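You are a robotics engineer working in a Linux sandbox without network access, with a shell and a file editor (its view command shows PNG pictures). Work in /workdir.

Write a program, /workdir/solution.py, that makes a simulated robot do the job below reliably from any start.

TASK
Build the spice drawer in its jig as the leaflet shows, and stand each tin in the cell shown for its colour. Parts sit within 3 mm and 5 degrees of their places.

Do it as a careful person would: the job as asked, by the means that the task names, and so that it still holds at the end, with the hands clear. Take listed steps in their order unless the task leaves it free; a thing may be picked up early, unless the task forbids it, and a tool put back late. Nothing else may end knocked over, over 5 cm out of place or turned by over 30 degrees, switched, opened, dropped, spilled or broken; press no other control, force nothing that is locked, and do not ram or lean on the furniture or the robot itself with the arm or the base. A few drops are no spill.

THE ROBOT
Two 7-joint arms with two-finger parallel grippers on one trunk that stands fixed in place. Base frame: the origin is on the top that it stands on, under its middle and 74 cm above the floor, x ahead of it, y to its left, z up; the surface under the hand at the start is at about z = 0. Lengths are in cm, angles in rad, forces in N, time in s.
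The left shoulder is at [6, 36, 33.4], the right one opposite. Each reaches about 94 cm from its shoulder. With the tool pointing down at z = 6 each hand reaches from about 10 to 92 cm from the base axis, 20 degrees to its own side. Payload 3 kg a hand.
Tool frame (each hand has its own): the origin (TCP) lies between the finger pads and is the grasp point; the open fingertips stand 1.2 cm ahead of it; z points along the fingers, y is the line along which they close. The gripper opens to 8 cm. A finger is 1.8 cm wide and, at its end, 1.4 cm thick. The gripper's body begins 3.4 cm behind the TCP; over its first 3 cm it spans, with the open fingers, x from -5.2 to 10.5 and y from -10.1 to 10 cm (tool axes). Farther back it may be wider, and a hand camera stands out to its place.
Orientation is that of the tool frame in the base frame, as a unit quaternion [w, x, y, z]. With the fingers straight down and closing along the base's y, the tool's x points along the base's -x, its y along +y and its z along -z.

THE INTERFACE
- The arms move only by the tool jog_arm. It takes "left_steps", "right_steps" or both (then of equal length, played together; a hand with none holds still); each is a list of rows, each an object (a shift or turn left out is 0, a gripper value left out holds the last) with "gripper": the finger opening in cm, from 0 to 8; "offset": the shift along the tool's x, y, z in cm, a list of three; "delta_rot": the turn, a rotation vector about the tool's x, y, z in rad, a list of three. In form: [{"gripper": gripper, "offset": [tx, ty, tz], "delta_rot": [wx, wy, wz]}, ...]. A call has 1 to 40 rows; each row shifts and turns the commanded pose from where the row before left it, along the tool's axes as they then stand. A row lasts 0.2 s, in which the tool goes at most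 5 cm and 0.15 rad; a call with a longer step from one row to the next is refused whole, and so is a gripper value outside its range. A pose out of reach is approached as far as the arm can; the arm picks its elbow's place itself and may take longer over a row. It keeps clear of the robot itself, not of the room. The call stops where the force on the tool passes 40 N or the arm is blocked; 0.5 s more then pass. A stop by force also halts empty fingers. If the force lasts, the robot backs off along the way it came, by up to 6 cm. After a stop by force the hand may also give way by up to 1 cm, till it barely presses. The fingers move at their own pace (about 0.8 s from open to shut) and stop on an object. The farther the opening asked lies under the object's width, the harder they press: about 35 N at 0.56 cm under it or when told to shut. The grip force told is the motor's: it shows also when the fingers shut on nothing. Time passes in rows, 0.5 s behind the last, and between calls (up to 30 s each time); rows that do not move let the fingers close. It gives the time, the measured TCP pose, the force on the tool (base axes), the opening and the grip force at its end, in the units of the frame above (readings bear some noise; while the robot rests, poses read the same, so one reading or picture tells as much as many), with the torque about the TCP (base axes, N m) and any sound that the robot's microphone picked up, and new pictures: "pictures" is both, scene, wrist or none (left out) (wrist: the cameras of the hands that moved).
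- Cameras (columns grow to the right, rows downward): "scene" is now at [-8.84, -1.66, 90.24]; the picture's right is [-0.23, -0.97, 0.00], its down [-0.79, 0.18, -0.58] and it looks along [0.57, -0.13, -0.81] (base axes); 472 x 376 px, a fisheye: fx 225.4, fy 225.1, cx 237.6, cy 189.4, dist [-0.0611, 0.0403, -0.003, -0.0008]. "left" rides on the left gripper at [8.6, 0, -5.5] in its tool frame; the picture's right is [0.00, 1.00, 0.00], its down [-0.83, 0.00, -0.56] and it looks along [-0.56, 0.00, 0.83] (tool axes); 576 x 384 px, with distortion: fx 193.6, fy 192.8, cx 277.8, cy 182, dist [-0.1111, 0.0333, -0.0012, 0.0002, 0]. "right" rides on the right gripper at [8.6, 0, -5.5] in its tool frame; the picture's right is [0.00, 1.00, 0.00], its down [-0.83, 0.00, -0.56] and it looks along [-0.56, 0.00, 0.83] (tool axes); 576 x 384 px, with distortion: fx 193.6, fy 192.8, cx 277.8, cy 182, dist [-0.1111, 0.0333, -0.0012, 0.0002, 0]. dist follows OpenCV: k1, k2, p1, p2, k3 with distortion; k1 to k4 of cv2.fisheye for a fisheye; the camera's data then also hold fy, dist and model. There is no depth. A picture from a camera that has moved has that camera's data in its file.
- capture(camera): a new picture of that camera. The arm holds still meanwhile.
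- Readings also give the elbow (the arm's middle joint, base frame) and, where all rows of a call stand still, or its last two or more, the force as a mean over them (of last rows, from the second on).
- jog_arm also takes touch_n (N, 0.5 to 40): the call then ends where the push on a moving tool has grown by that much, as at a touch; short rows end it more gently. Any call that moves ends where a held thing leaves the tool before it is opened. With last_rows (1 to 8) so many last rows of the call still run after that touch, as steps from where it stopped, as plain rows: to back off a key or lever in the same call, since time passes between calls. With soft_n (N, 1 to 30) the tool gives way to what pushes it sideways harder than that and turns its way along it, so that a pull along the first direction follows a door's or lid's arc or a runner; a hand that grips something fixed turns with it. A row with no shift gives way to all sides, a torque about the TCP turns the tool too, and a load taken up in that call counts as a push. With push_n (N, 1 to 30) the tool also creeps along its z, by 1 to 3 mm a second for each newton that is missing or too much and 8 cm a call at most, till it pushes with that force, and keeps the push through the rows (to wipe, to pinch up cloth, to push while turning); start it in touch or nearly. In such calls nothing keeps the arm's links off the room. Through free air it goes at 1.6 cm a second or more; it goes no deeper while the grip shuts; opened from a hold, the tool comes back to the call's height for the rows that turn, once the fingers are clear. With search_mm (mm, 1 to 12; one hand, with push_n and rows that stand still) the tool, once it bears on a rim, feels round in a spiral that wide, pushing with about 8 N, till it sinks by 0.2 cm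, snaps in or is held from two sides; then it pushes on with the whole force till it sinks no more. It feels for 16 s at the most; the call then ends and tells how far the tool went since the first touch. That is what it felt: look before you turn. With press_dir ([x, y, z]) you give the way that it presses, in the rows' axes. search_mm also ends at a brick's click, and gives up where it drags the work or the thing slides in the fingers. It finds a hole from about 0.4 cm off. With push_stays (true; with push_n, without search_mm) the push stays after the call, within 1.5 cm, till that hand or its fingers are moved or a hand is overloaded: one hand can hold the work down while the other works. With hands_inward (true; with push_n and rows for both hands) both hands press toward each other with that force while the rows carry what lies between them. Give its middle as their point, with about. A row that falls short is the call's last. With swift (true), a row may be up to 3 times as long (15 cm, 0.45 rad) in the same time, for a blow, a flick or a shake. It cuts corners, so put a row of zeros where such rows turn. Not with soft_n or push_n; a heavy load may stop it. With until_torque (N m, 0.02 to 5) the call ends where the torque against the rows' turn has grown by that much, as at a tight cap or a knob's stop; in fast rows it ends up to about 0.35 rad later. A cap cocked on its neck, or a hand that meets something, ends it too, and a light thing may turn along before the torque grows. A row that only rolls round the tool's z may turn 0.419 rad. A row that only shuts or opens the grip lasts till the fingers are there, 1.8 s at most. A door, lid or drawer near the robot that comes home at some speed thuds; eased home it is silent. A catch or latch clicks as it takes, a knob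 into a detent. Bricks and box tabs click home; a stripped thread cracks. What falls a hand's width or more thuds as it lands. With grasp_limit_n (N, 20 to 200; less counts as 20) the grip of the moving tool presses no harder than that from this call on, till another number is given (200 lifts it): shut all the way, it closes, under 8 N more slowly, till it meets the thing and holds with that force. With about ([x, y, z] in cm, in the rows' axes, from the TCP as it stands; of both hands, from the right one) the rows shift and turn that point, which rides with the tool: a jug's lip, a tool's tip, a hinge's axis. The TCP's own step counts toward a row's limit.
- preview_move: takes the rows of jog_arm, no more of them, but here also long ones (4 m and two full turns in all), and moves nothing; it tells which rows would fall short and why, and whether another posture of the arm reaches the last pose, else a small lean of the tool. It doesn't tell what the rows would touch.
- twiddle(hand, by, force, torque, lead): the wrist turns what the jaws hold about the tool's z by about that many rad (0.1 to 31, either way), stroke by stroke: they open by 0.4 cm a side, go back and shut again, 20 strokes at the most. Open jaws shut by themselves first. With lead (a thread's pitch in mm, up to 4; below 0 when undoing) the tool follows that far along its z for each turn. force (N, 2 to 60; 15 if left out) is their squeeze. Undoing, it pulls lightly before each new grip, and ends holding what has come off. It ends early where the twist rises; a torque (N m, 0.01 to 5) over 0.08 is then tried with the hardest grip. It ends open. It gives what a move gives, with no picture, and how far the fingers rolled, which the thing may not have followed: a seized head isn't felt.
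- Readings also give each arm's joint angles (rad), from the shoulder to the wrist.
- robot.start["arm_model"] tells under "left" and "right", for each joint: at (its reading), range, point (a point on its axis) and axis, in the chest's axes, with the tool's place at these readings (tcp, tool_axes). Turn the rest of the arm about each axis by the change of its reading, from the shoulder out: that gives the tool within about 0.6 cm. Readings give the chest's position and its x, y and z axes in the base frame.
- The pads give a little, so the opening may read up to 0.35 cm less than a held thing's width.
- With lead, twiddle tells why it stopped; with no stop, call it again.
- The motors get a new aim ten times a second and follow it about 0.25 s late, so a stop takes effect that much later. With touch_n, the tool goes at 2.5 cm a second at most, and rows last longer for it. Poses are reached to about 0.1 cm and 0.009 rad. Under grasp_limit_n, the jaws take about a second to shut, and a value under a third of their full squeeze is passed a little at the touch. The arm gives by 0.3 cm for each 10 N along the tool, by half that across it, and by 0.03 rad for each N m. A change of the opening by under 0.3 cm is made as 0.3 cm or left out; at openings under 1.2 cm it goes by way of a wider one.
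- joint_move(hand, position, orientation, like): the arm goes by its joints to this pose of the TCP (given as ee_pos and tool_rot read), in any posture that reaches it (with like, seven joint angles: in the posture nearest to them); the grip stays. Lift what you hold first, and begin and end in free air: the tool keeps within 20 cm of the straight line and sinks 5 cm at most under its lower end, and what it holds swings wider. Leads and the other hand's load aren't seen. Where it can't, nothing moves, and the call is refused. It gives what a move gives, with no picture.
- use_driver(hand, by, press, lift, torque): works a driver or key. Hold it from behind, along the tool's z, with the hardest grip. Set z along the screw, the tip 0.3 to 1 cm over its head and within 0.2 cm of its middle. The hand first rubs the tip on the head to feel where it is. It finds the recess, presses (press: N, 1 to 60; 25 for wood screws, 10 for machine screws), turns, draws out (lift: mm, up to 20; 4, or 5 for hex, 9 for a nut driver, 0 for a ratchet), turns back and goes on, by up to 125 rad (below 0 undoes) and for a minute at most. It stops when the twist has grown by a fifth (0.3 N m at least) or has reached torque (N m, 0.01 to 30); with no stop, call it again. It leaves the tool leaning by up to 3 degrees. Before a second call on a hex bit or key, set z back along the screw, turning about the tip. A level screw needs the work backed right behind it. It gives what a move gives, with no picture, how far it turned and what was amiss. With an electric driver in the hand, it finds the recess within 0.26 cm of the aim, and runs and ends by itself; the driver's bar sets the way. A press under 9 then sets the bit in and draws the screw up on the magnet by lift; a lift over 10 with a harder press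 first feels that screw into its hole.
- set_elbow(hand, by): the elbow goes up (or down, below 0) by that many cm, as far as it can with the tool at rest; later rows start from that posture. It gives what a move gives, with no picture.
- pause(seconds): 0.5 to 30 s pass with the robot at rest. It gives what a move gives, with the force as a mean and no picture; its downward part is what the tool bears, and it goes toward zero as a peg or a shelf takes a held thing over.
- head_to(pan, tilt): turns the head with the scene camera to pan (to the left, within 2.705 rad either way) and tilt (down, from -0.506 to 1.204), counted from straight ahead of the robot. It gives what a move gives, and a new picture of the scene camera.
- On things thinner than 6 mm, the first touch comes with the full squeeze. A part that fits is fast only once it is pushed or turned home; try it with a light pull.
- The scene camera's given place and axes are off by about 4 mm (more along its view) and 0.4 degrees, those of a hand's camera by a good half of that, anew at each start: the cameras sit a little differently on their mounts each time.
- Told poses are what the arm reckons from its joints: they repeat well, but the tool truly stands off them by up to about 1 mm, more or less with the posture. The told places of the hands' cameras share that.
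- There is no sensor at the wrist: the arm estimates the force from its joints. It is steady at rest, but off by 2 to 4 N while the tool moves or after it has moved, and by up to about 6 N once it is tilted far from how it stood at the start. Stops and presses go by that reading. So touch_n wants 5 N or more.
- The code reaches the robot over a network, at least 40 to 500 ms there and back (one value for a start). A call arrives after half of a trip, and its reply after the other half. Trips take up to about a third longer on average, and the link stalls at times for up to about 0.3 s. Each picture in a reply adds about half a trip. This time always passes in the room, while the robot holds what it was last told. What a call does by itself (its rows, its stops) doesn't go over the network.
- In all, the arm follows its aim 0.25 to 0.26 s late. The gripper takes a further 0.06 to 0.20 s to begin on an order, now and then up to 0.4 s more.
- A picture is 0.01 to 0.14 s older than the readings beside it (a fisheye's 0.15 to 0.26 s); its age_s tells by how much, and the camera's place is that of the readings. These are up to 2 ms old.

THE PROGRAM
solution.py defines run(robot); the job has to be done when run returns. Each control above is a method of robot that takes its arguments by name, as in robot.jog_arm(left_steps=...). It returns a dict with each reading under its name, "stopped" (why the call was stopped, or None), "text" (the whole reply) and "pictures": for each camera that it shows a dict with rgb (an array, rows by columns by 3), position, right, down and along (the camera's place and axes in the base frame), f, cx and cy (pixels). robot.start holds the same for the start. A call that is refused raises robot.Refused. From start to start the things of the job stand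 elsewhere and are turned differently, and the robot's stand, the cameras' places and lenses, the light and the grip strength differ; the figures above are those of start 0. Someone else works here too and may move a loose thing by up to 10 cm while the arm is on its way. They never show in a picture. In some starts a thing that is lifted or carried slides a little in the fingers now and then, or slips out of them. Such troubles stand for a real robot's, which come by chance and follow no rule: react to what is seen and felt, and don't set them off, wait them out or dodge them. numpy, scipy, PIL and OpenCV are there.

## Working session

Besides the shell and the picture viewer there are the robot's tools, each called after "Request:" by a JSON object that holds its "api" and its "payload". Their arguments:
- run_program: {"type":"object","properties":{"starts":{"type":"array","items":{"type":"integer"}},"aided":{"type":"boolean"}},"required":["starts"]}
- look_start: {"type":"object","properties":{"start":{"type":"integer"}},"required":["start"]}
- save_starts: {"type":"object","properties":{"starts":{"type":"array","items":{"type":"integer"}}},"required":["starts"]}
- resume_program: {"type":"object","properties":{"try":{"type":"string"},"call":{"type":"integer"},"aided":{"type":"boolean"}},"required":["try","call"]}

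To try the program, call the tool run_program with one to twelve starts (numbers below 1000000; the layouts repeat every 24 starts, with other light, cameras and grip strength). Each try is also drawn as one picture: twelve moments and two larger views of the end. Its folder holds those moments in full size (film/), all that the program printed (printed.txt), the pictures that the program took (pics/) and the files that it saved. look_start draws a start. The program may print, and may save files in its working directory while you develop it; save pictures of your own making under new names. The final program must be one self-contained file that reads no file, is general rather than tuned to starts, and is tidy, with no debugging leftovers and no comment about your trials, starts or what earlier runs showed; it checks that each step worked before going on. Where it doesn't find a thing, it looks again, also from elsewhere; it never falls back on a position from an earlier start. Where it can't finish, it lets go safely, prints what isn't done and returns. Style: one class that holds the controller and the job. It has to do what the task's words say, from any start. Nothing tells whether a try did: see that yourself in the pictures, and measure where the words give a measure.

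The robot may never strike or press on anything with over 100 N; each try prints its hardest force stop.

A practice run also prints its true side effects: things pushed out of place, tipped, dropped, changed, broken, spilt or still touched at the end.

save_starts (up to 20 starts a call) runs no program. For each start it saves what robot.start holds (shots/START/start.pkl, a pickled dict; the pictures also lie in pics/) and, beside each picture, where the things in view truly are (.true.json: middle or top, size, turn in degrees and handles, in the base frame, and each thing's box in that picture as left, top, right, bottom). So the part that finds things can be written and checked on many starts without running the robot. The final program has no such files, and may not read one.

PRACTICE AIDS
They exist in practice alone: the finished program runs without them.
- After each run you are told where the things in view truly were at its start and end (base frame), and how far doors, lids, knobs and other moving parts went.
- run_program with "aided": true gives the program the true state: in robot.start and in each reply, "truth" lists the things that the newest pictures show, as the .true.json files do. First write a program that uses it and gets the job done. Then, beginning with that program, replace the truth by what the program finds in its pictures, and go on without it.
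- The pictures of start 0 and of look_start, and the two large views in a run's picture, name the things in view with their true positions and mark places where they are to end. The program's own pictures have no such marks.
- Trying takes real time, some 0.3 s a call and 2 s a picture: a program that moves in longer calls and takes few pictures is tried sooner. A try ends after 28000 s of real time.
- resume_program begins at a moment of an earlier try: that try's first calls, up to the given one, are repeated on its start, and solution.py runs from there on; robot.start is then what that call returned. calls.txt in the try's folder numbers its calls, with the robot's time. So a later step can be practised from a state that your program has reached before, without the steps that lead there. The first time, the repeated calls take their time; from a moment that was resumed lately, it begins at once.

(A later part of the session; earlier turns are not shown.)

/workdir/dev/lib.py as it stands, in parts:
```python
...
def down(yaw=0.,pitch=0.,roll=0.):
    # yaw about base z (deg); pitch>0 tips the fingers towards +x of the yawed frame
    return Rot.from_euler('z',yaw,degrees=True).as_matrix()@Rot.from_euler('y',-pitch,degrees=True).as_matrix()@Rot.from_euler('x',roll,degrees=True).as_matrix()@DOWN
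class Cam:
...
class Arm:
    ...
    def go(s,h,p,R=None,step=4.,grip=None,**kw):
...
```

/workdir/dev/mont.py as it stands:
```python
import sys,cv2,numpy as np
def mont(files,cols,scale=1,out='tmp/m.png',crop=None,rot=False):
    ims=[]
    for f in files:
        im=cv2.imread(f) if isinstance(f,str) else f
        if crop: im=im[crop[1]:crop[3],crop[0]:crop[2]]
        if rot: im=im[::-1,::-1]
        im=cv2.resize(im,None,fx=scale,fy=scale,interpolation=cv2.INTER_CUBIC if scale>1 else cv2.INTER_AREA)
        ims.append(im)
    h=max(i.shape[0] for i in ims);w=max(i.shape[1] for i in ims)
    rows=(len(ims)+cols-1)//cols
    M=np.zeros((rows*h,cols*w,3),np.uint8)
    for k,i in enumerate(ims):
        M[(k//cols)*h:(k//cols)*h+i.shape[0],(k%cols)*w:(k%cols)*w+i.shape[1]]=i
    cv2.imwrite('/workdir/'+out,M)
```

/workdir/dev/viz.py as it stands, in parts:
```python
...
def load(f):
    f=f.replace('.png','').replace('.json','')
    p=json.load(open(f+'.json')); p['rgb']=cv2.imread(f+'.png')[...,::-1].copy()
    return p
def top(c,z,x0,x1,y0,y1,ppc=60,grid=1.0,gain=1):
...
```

View /workdir/tmp/m1.png

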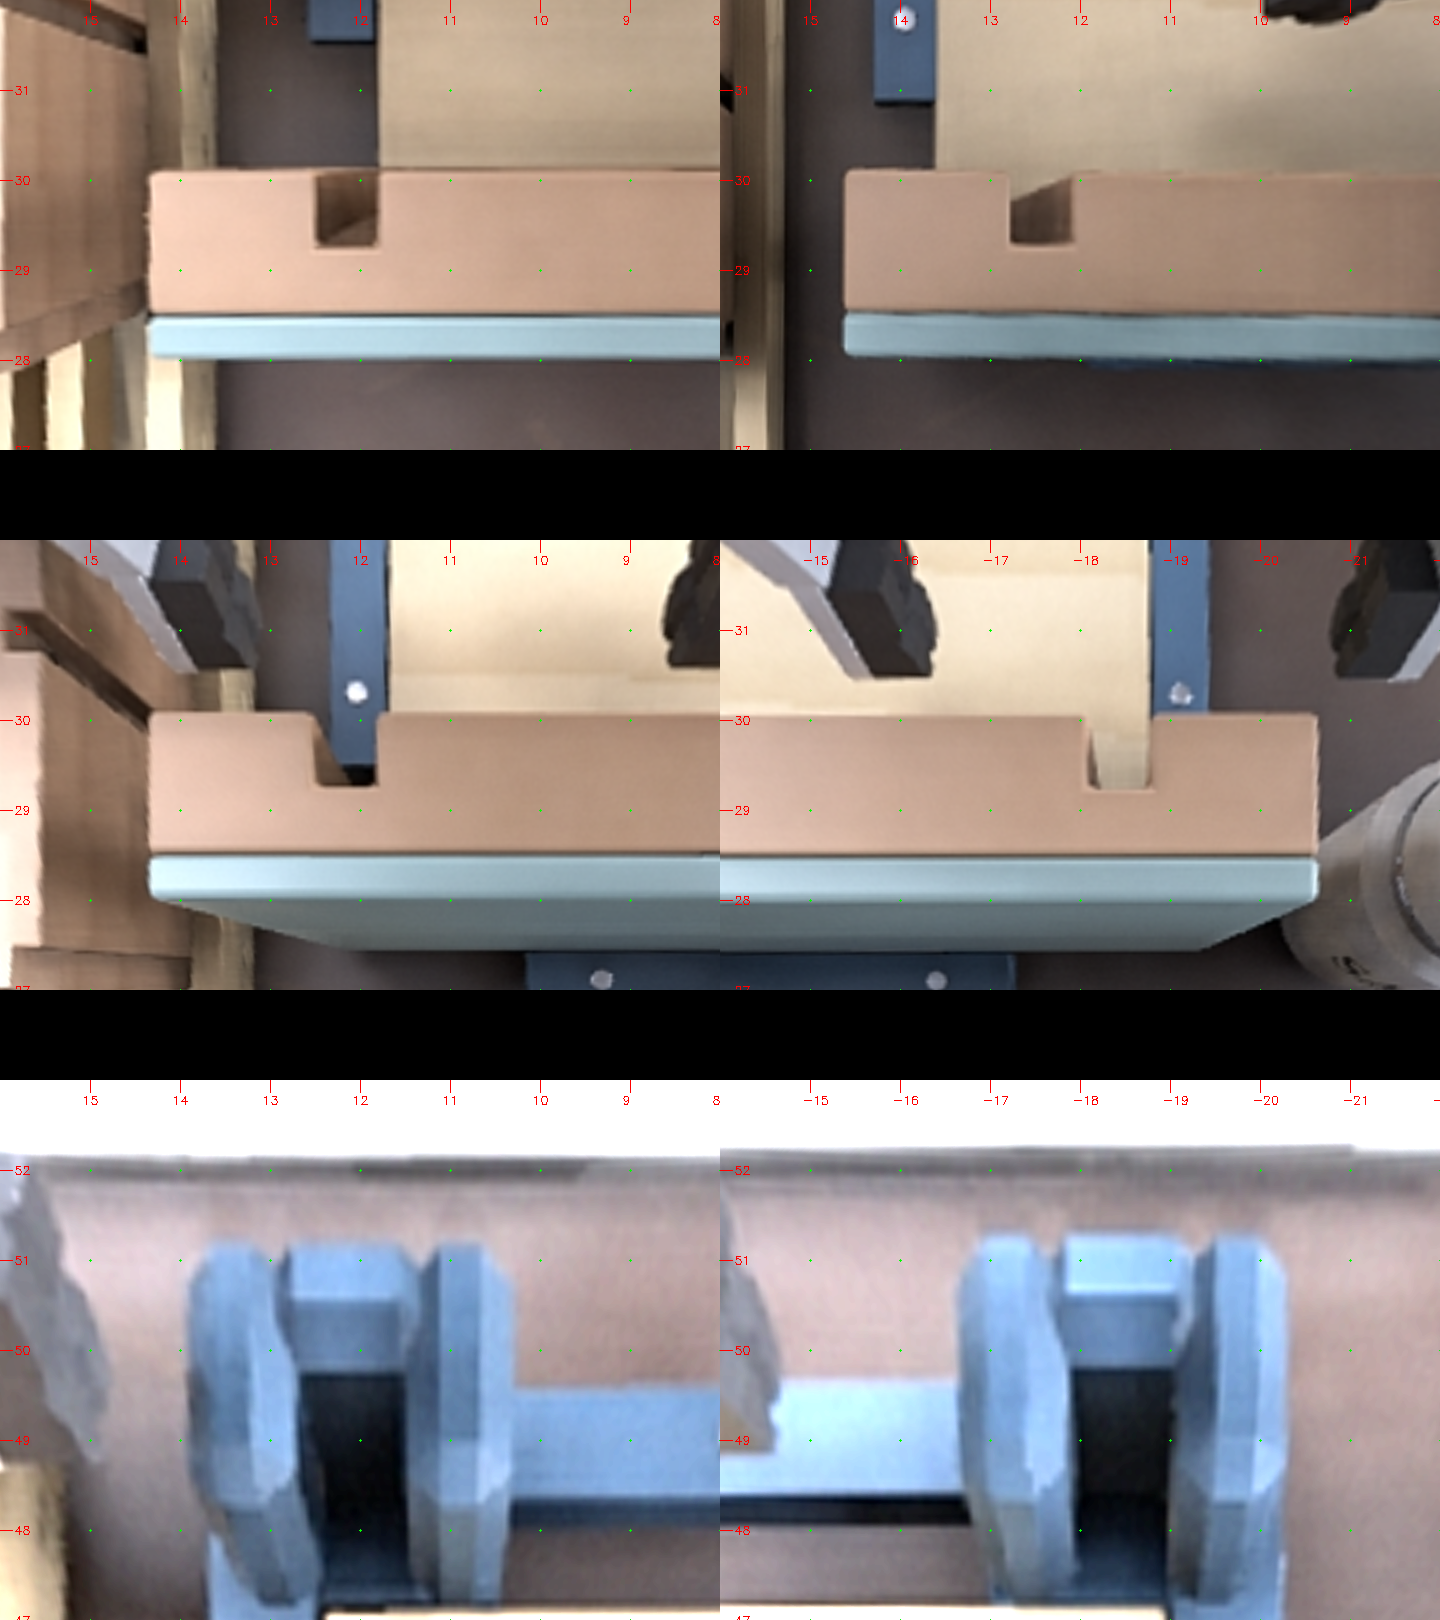

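View /workdir/tmp/m3.png

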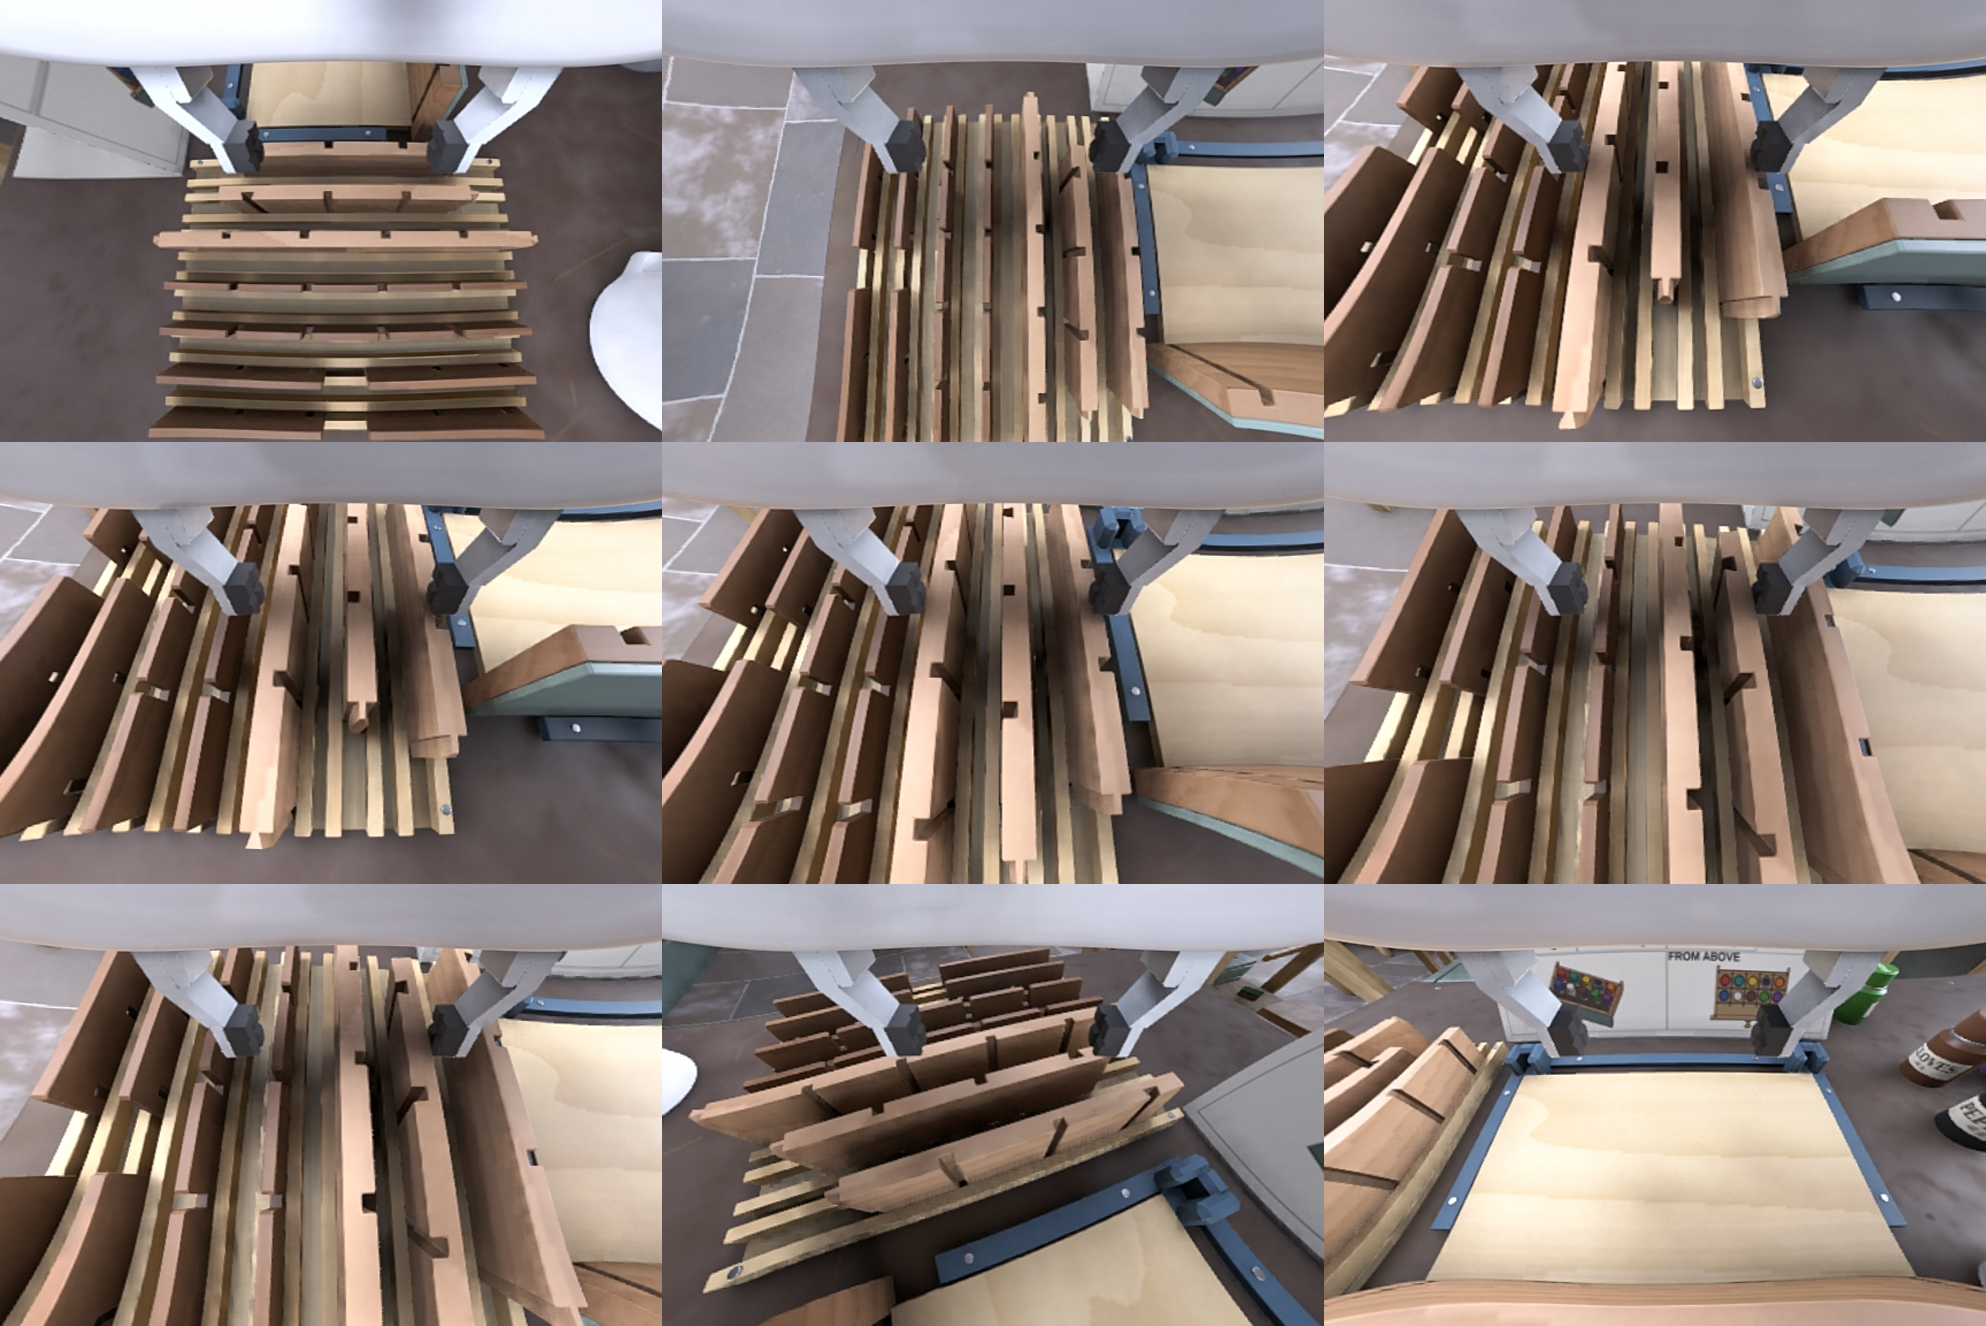

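```bash
cd /workdir; python3 - <<'E'
import sys; sys.path.insert(0,'dev')
from viz import *
P='runs/004_start6/pics/'
L=lambda n: Cam(load(P+n+'_left'))
a=np.rot90(top(L('029'),5.8,21,54,16,28,57),0)
mont([top(L('029'),5.8,21,54,16,28,45),top(L('029'),4.2,21,54,27,42,45),top(L('032'),5.8,21,37,17,28,80)],3,1,'tmp/m1.png')
E
```

```text
(no output)
```

View /workdir/tmp/m1.png

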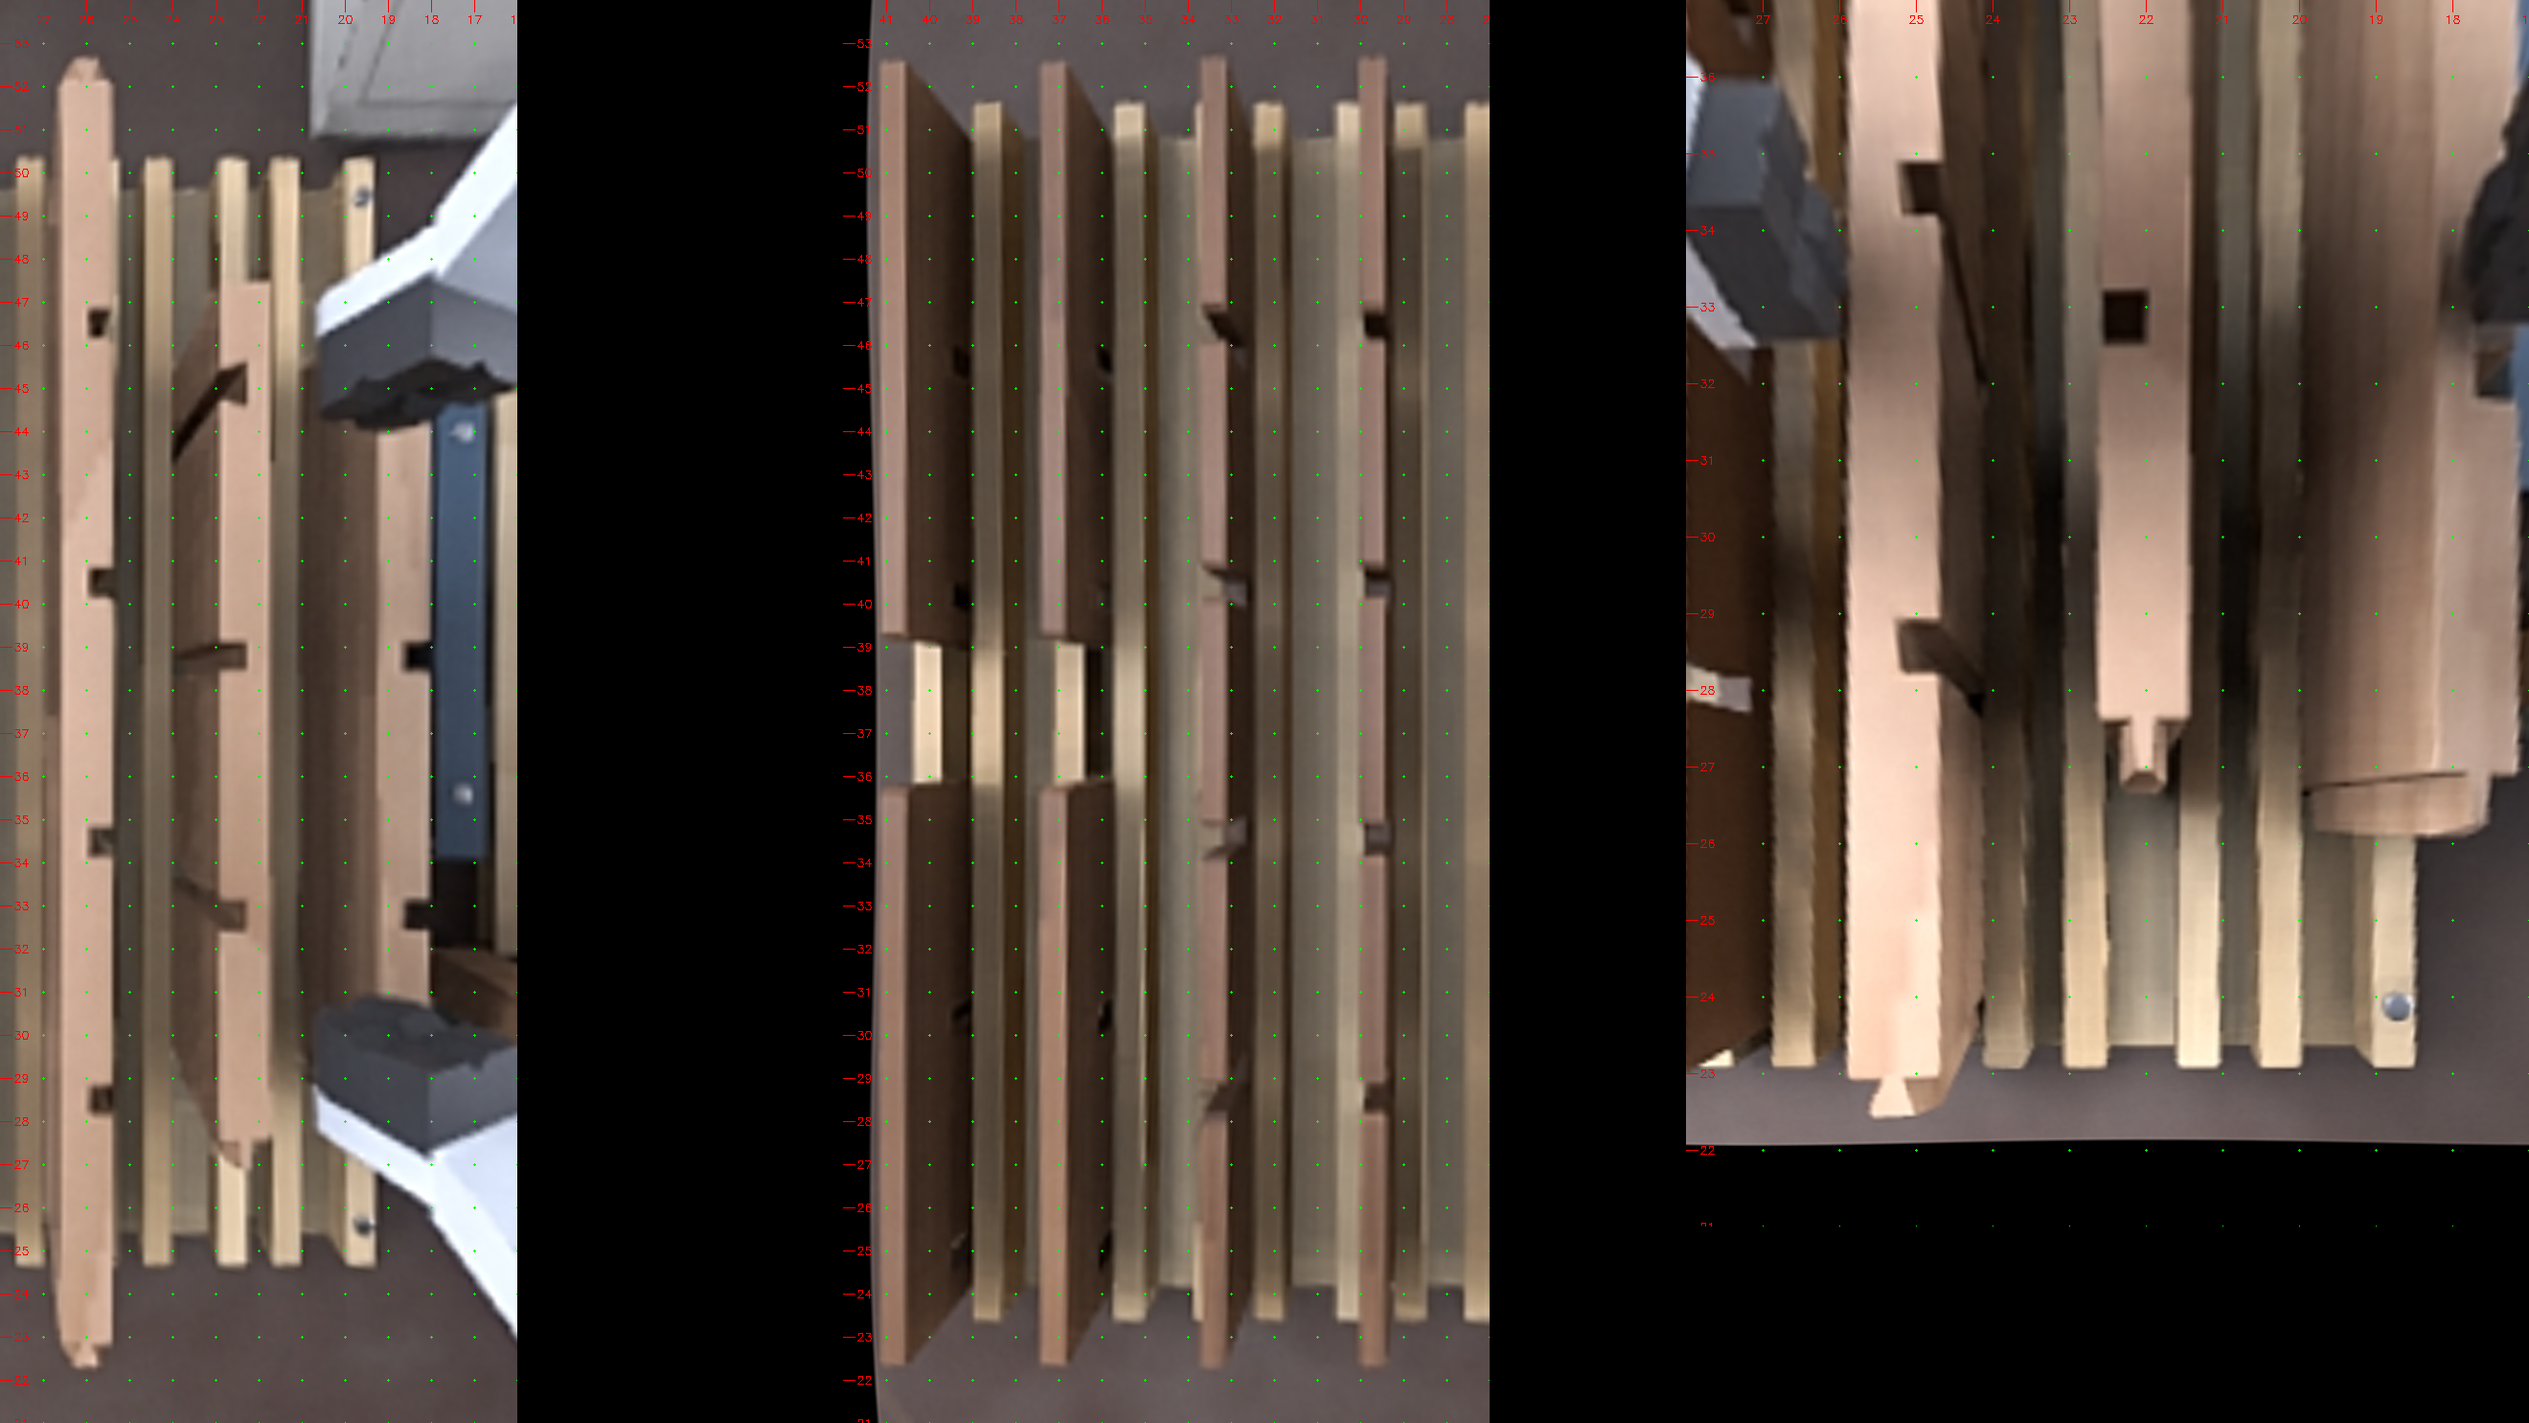

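```bash
cd /workdir; cat > dev/e3.py <<'E'
def camgo(A,h,cpos,yaw,pitch,**kw):
    R=down(yaw,pitch); p=np.array(cpos,float)-R@np.array([8.6,0,-5.5])
    assert p[2]>11,p
    r=A.go(h,p,R,pictures='wrist',**kw); print('   q',r[h+'_joint angles'],r[h+'_elbow']); return r
def run(robot):
    A=Arm(robot)
    def grip(w,**kw):
        A.last=robot.jog_arm(left_steps=[{'gripper':w}],**kw); print('grip',w,A.last['left_width'],A.last['left_grasp_force'])
    camgo(A,'right',[33,-18,22],90,35)
    for (x,y,top,th,L) in [(37.1,38.5,5.8,1.2,20.8),(37.5,45.9,5.8,1.2,30.5),(37.5,53.3,4.2,.6,30.5),(45.9,60.7,4.2,.6,13.4)]:
        A.go('left',[x,y,13],down(),grip=th+1.2,pictures='wrist')
        A.go('left',[x,y,top-0.6],down(),step=1.5,pictures='wrist')
        grip(0,pictures='wrist')
        A.go('left',[x,y,20],down(),step=2,pictures='wrist')
        A.go('left',[38,12,22],down())
        camgo(A,'right',[38,-8,20],90,35)
        camgo(A,'right',[38-L/2,-3,21],90,35)
        camgo(A,'right',[38+L/2,-3,21],90,35)
        camgo(A,'right',[38,-18,22],90,35)
        A.go('left',[38,6+L/2,22],down(-90))
        camgo(A,'right',[38,-9,20],90,35)
        camgo(A,'right',[38,-18,22],90,35)
        A.go('left',[38,12,22],down())
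        A.go('left',[x,y,20],down())
        A.go('left',[x,y,top+2],down(),step=2)
        A.go('left',[x,y,top-0.6],down(),step=0.5,touch_n=8)
        grip(th+1.2)
        A.go('left',[x,y,13],down())
E
cat dev/lib.py dev/e3.py > solution.py
```

```text
(no output)
```

Request:
{"api": "run_program", "payload": {"starts": [0]}}

```text
start 0: the program ran to its end; ended at 137 s after 73 calls; force stops 7, the hardest at 57 N; side effects: none; picture: runs/005_start0/film.png
truly, at the start (base frame, cm): drawer side middle [37.1, 38.5, 3.2], turned 0.0 degrees; drawer side middle [37.1, 42.2, 3.2], turned 0.0 degrees; drawer back middle [37.5, 45.9, 3.2], turned 0.0 degrees; long divider middle [37.5, 49.6, 2.4], turned 0.0 degrees; long divider middle [37.5, 53.3, 2.4], turned 0.0 degrees; short divider middle [29.0, 57.0, 2.4], turned 0.0 degrees; short divider middle [29.0, 60.7, 2.4], turned 0.0 degrees; short divider middle [45.9, 57.0, 2.4], turned 0.0 degrees; short divider middle [45.9, 60.7, 2.4], turned 0.0 degrees; paprika tin middle [32.3, -7.1, 3.5], turned -70.0 degrees; sage tin middle [9.0, -9.4, 3.5], turned 18.0 degrees; turmeric tin middle [13.5, 5.2, 3.5], turned 129.0 degrees; pepper tin middle [22.1, -30.0, 3.5], turned -4.0 degrees; mace tin middle [36.5, -25.0, 3.5], turned 90.0 degrees; juniper tin middle [37.3, -18.2, 3.5], turned 11.0 degrees; salt tin middle [16.0, 21.6, 3.5], turned 71.0 degrees
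truly, at the end (base frame, cm): drawer side middle [37.2, 38.5, 3.2], turned 0.0 degrees; drawer side middle [37.1, 42.2, 3.2], turned 0.0 degrees; drawer back middle [37.4, 46.0, 3.2], turned 0.0 degrees; long divider middle [37.5, 49.6, 2.4], turned 0.0 degrees; long divider middle [37.4, 53.3, 2.4], turned 0.0 degrees; short divider middle [29.0, 57.0, 2.4], turned 0.0 degrees; short divider middle [29.0, 60.7, 2.4], turned 0.0 degrees; short divider middle [45.9, 57.0, 2.4], turned 0.0 degrees; short divider middle [45.8, 60.6, 2.4], turned 0.0 degrees; paprika tin middle [32.3, -7.1, 3.5], turned -70.0 degrees; sage tin middle [9.0, -9.4, 3.5], turned 18.0 degrees; turmeric tin middle [13.5, 5.2, 3.5], turned 129.0 degrees; pepper tin middle [22.1, -30.0, 3.5], turned -4.0 degrees; mace tin middle [36.5, -25.0, 3.5], turned 90.0 degrees; juniper tin middle [37.3, -18.2, 3.5], turned 11.0 degrees; salt tin middle [16.0, 21.6, 3.5], turned 71.0 degrees
 [ 0.1  -0.01 -0.05] [-0.002  0.002  0.004] t 105.6 F [-0.5, 0.2, 0.5] w 1.84
grip 0 0.55 35.2
left go [45.9 60.7 20. ] err [-0.06  0.04  0.07] [-0.002 -0.002 -0.006] t 109.4 F [0.4, -0.6, 0.4] w 0.55
left go [38. 12. 22.] err [0.03 0.04 0.21] [-0.006 -0.002 -0.002] t 112.7 F [1.1, -0.5, -0.5] w 0.55
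right go [38.    2.2  20.43] err [ 0.33 -0.67  0.21] [ 0.0487 -0.0001 -0.0089] t 114.0 F [-0.8, -24.2, 3.1] w 8.0
   q [2.29, -0.497, -1.534, 2.681, 0.227, 0.042, -1.138] [22.02, -41.7, 61.29]
STOPPED stopped in row 2 (left hand): the force on the tool passed its limit at 57 N (the readings are from after the stop) (hand on the other arm); the commanded pose is now the measured one
right go [31.3   7.2  21.43] err [ 6.37 -5.04 -0.69] [ 0.0832  0.0107 -0.0293] t 115.0 F [-1.2, 1.7, -0.4] w 8.0
   q [2.313, -0.531, -1.541, 2.695, 0.23, -0.007, -1.122] [22.69, -42.0, 60.81]
STOPPED stopped in row 3 (left hand): the force on the tool passed its limit at 48 N (the readings are from after the stop) (hand on the other arm); the commanded pose is now the measured one
right go [44.7   7.2  21.43] err [-3.75 -3.39 -0.39] [ 0.0621 -0.0268  0.0049] t 116.2 F [-0.8, 0.8, -0.8] w 8.0
   q [2.443, -0.503, -1.672, 2.576, 0.216, 0.054, -1.161] [23.5, -39.99, 60.69]
right go [38.   -7.8  22.43] err [-0.05  0.04  0.07] [-0.008   0.0013 -0.004 ] t 117.7 F [-0.8, 1.9, 1.1] w 8.0
   q [1.658, -0.557, -1.133, 2.838, 0.077, 0.239, -1.127] [14.61, -49.01, 62.09]
left go [38.  12.7 22. ] err [0.   0.02 0.  ] [0.0028 0.     0.0057] t 120.8 F [0.8, -0.9, 1.5] w 0.55
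right go [38.    1.2  20.43] err [-0.03  0.06  0.  ] [ 0.0013 -0.      0.    ] t 122.0 F [-0.9, 1.6, -0.7] w 8.0
   q [2.269, -0.442, -1.503, 2.677, 0.239, 0.086, -1.126] [20.71, -40.7, 62.19]
right go [38.   -7.8  22.43] err [ 0.01 -0.01  0.07] [ 0.0013 -0.0027 -0.0009] t 123.4 F [-0.1, 2.0, -0.5] w 8.0
   q [1.662, -0.562, -1.14, 2.84, 0.089, 0.234, -1.15] [14.71, -49.2, 62.0]
left go [38. 12. 22.] err [-0.03  0.07  0.03] [0.002 0.002 0.002] t 126.5 F [-0.3, -0.5, 1.1] w 0.55
left go [45.9 60.7 20. ] err [ 0.14 -0.09 -0.06] [-0.004 -0.004 -0.004] t 130.5 F [-1.6, -1.1, 0.6] w 0.55
left go [45.9 60.7  6.2] err [-0.03  0.1  -0.04] [-0.002  0.     0.002] t 133.3 F [-1.5, -1.1, 1.7] w 0.55
left go [45.9 60.7  3.6] err [-0.08 -0.05 -0.05] [ 0.    -0.002  0.002] t 135.1 F [-1.0, 0.9, 0.7] w 0.55
grip 1.7999999999999998 1.77 0.0
left go [45.9 60.7 13. ] err [ 0.05 -0.07  0.06] [0.004 0.002 0.002] t 137.3 F [0.0, 0.1, -0.6] w 1.77
```

```bash
cd /workdir; grep -E "grip|STOP" runs/005_start0/printed.txt | cut -c1-150; python3 -c "
import sys,glob; sys.path.insert(0,'dev')
from mont import *
G=sorted(glob.glob('runs/005_start0/pics/*_right.png'))[2:]
print(G)
mont([G[i] for i in [0,1,2,4,6,7,8,10,12,13,14,16,18,19,20,22]],4,0.85,'tmp/m1.png',rot=True)
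F=sorted(glob.glob('runs/005_start0/pics/*_left.png'))[1:]
print(F)
mont(F,4,0.85,'tmp/m2.png',rot=True)
"
```

```text
grip 0 1.15 34.7
STOPPED stopped in row 2 (left hand): the force on the tool passed its limit at 57 N (the readings are from after the stop) (hand on the other arm); t
STOPPED stopped in row 3 (right hand): the force on the tool passed its limit at 40 N (the readings are from after the stop) (hand on the other arm); 
grip 2.4 2.37 0.0
grip 0 1.17 35.0
STOPPED stopped in row 2 (left hand): the force on the tool passed its limit at 46 N (the readings are from after the stop) (hand on the other arm); t
STOPPED stopped in row 3 (right hand): the force on the tool passed its limit at 40 N (the readings are from after the stop) (hand on the other arm); 
grip 2.4 2.37 0.0
grip 0 0.53 34.7
STOPPED stopped in row 2 (left hand): the force on the tool passed its limit at 48 N (the readings are from after the stop) (hand on the other arm); t
grip 1.7999999999999998 1.84 0.1
grip 0 0.55 35.2
STOPPED stopped in row 2 (left hand): the force on the tool passed its limit at 57 N (the readings are from after the stop) (hand on the other arm); t
STOPPED stopped in row 3 (left hand): the force on the tool passed its limit at 48 N (the readings are from after the stop) (hand on the other arm); t
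grip 1.7999999999999998 1.77 0.0
['runs/005_start0/pics/009_right.png', 'runs/005_start0/pics/010_right.png', 'runs/005_start0/pics/012_right.png', 'runs/005_start0/pics/013_right.png', 'runs/005_start0/pics/016_right.png', 'runs/005_start0/pics/017_right.png', 'runs/005_start0/pics/033_right.png', 'runs/005_start0/pics/034_right.png', 'runs/005_start0/pics/035_right.png', 'runs/005_start0/pics/036_right.png', 'runs/005_start0/pics/039_right.png', 'runs/005_start0/pics/040_right.png', 'runs/005_start0/pics/057_right.png', 'runs/005_start0/pics/058_right.png', 'runs/005_start0/pics/059_right.png', 'runs/005_start0/pics/061_right.png', 'runs/005_start0/pics/064_right.png', 'runs/005_start0/pics/065_right.png', 'runs/005_start0/pics/081_right.png', 'runs/005_start0/pics/082_right.png', 'runs/005_start0/pics/083_right.png', 'runs/005_start0/pics/084_right.png', 'runs/005_start0/pics/087_right.png', 'runs/005_start0/pics/088_right.png']
['runs/005_start0/pics/002_left.png', 'runs/005_start0/pics/004_left.png', 'runs/005_start0/pics/005_left.png', 'runs/005_start0/pics/006_left.png', 'runs/005_start0/pics/026_left.png', 'runs/005_start0/pics/027_left.png', 'runs/005_start0/pics/029_left.png', 'runs/005_start0/pics/030_left.png', 'runs/005_start0/pics/050_left.png', 'runs/005_start0/pics/051_left.png', 'runs/005_start0/pics/052_left.png', 'runs/005_start0/pics/054_left.png', 'runs/005_start0/pics/074_left.png', 'runs/005_start0/pics/075_left.png', 'runs/005_start0/pics/077_left.png', 'runs/005_start0/pics/078_left.png']
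```

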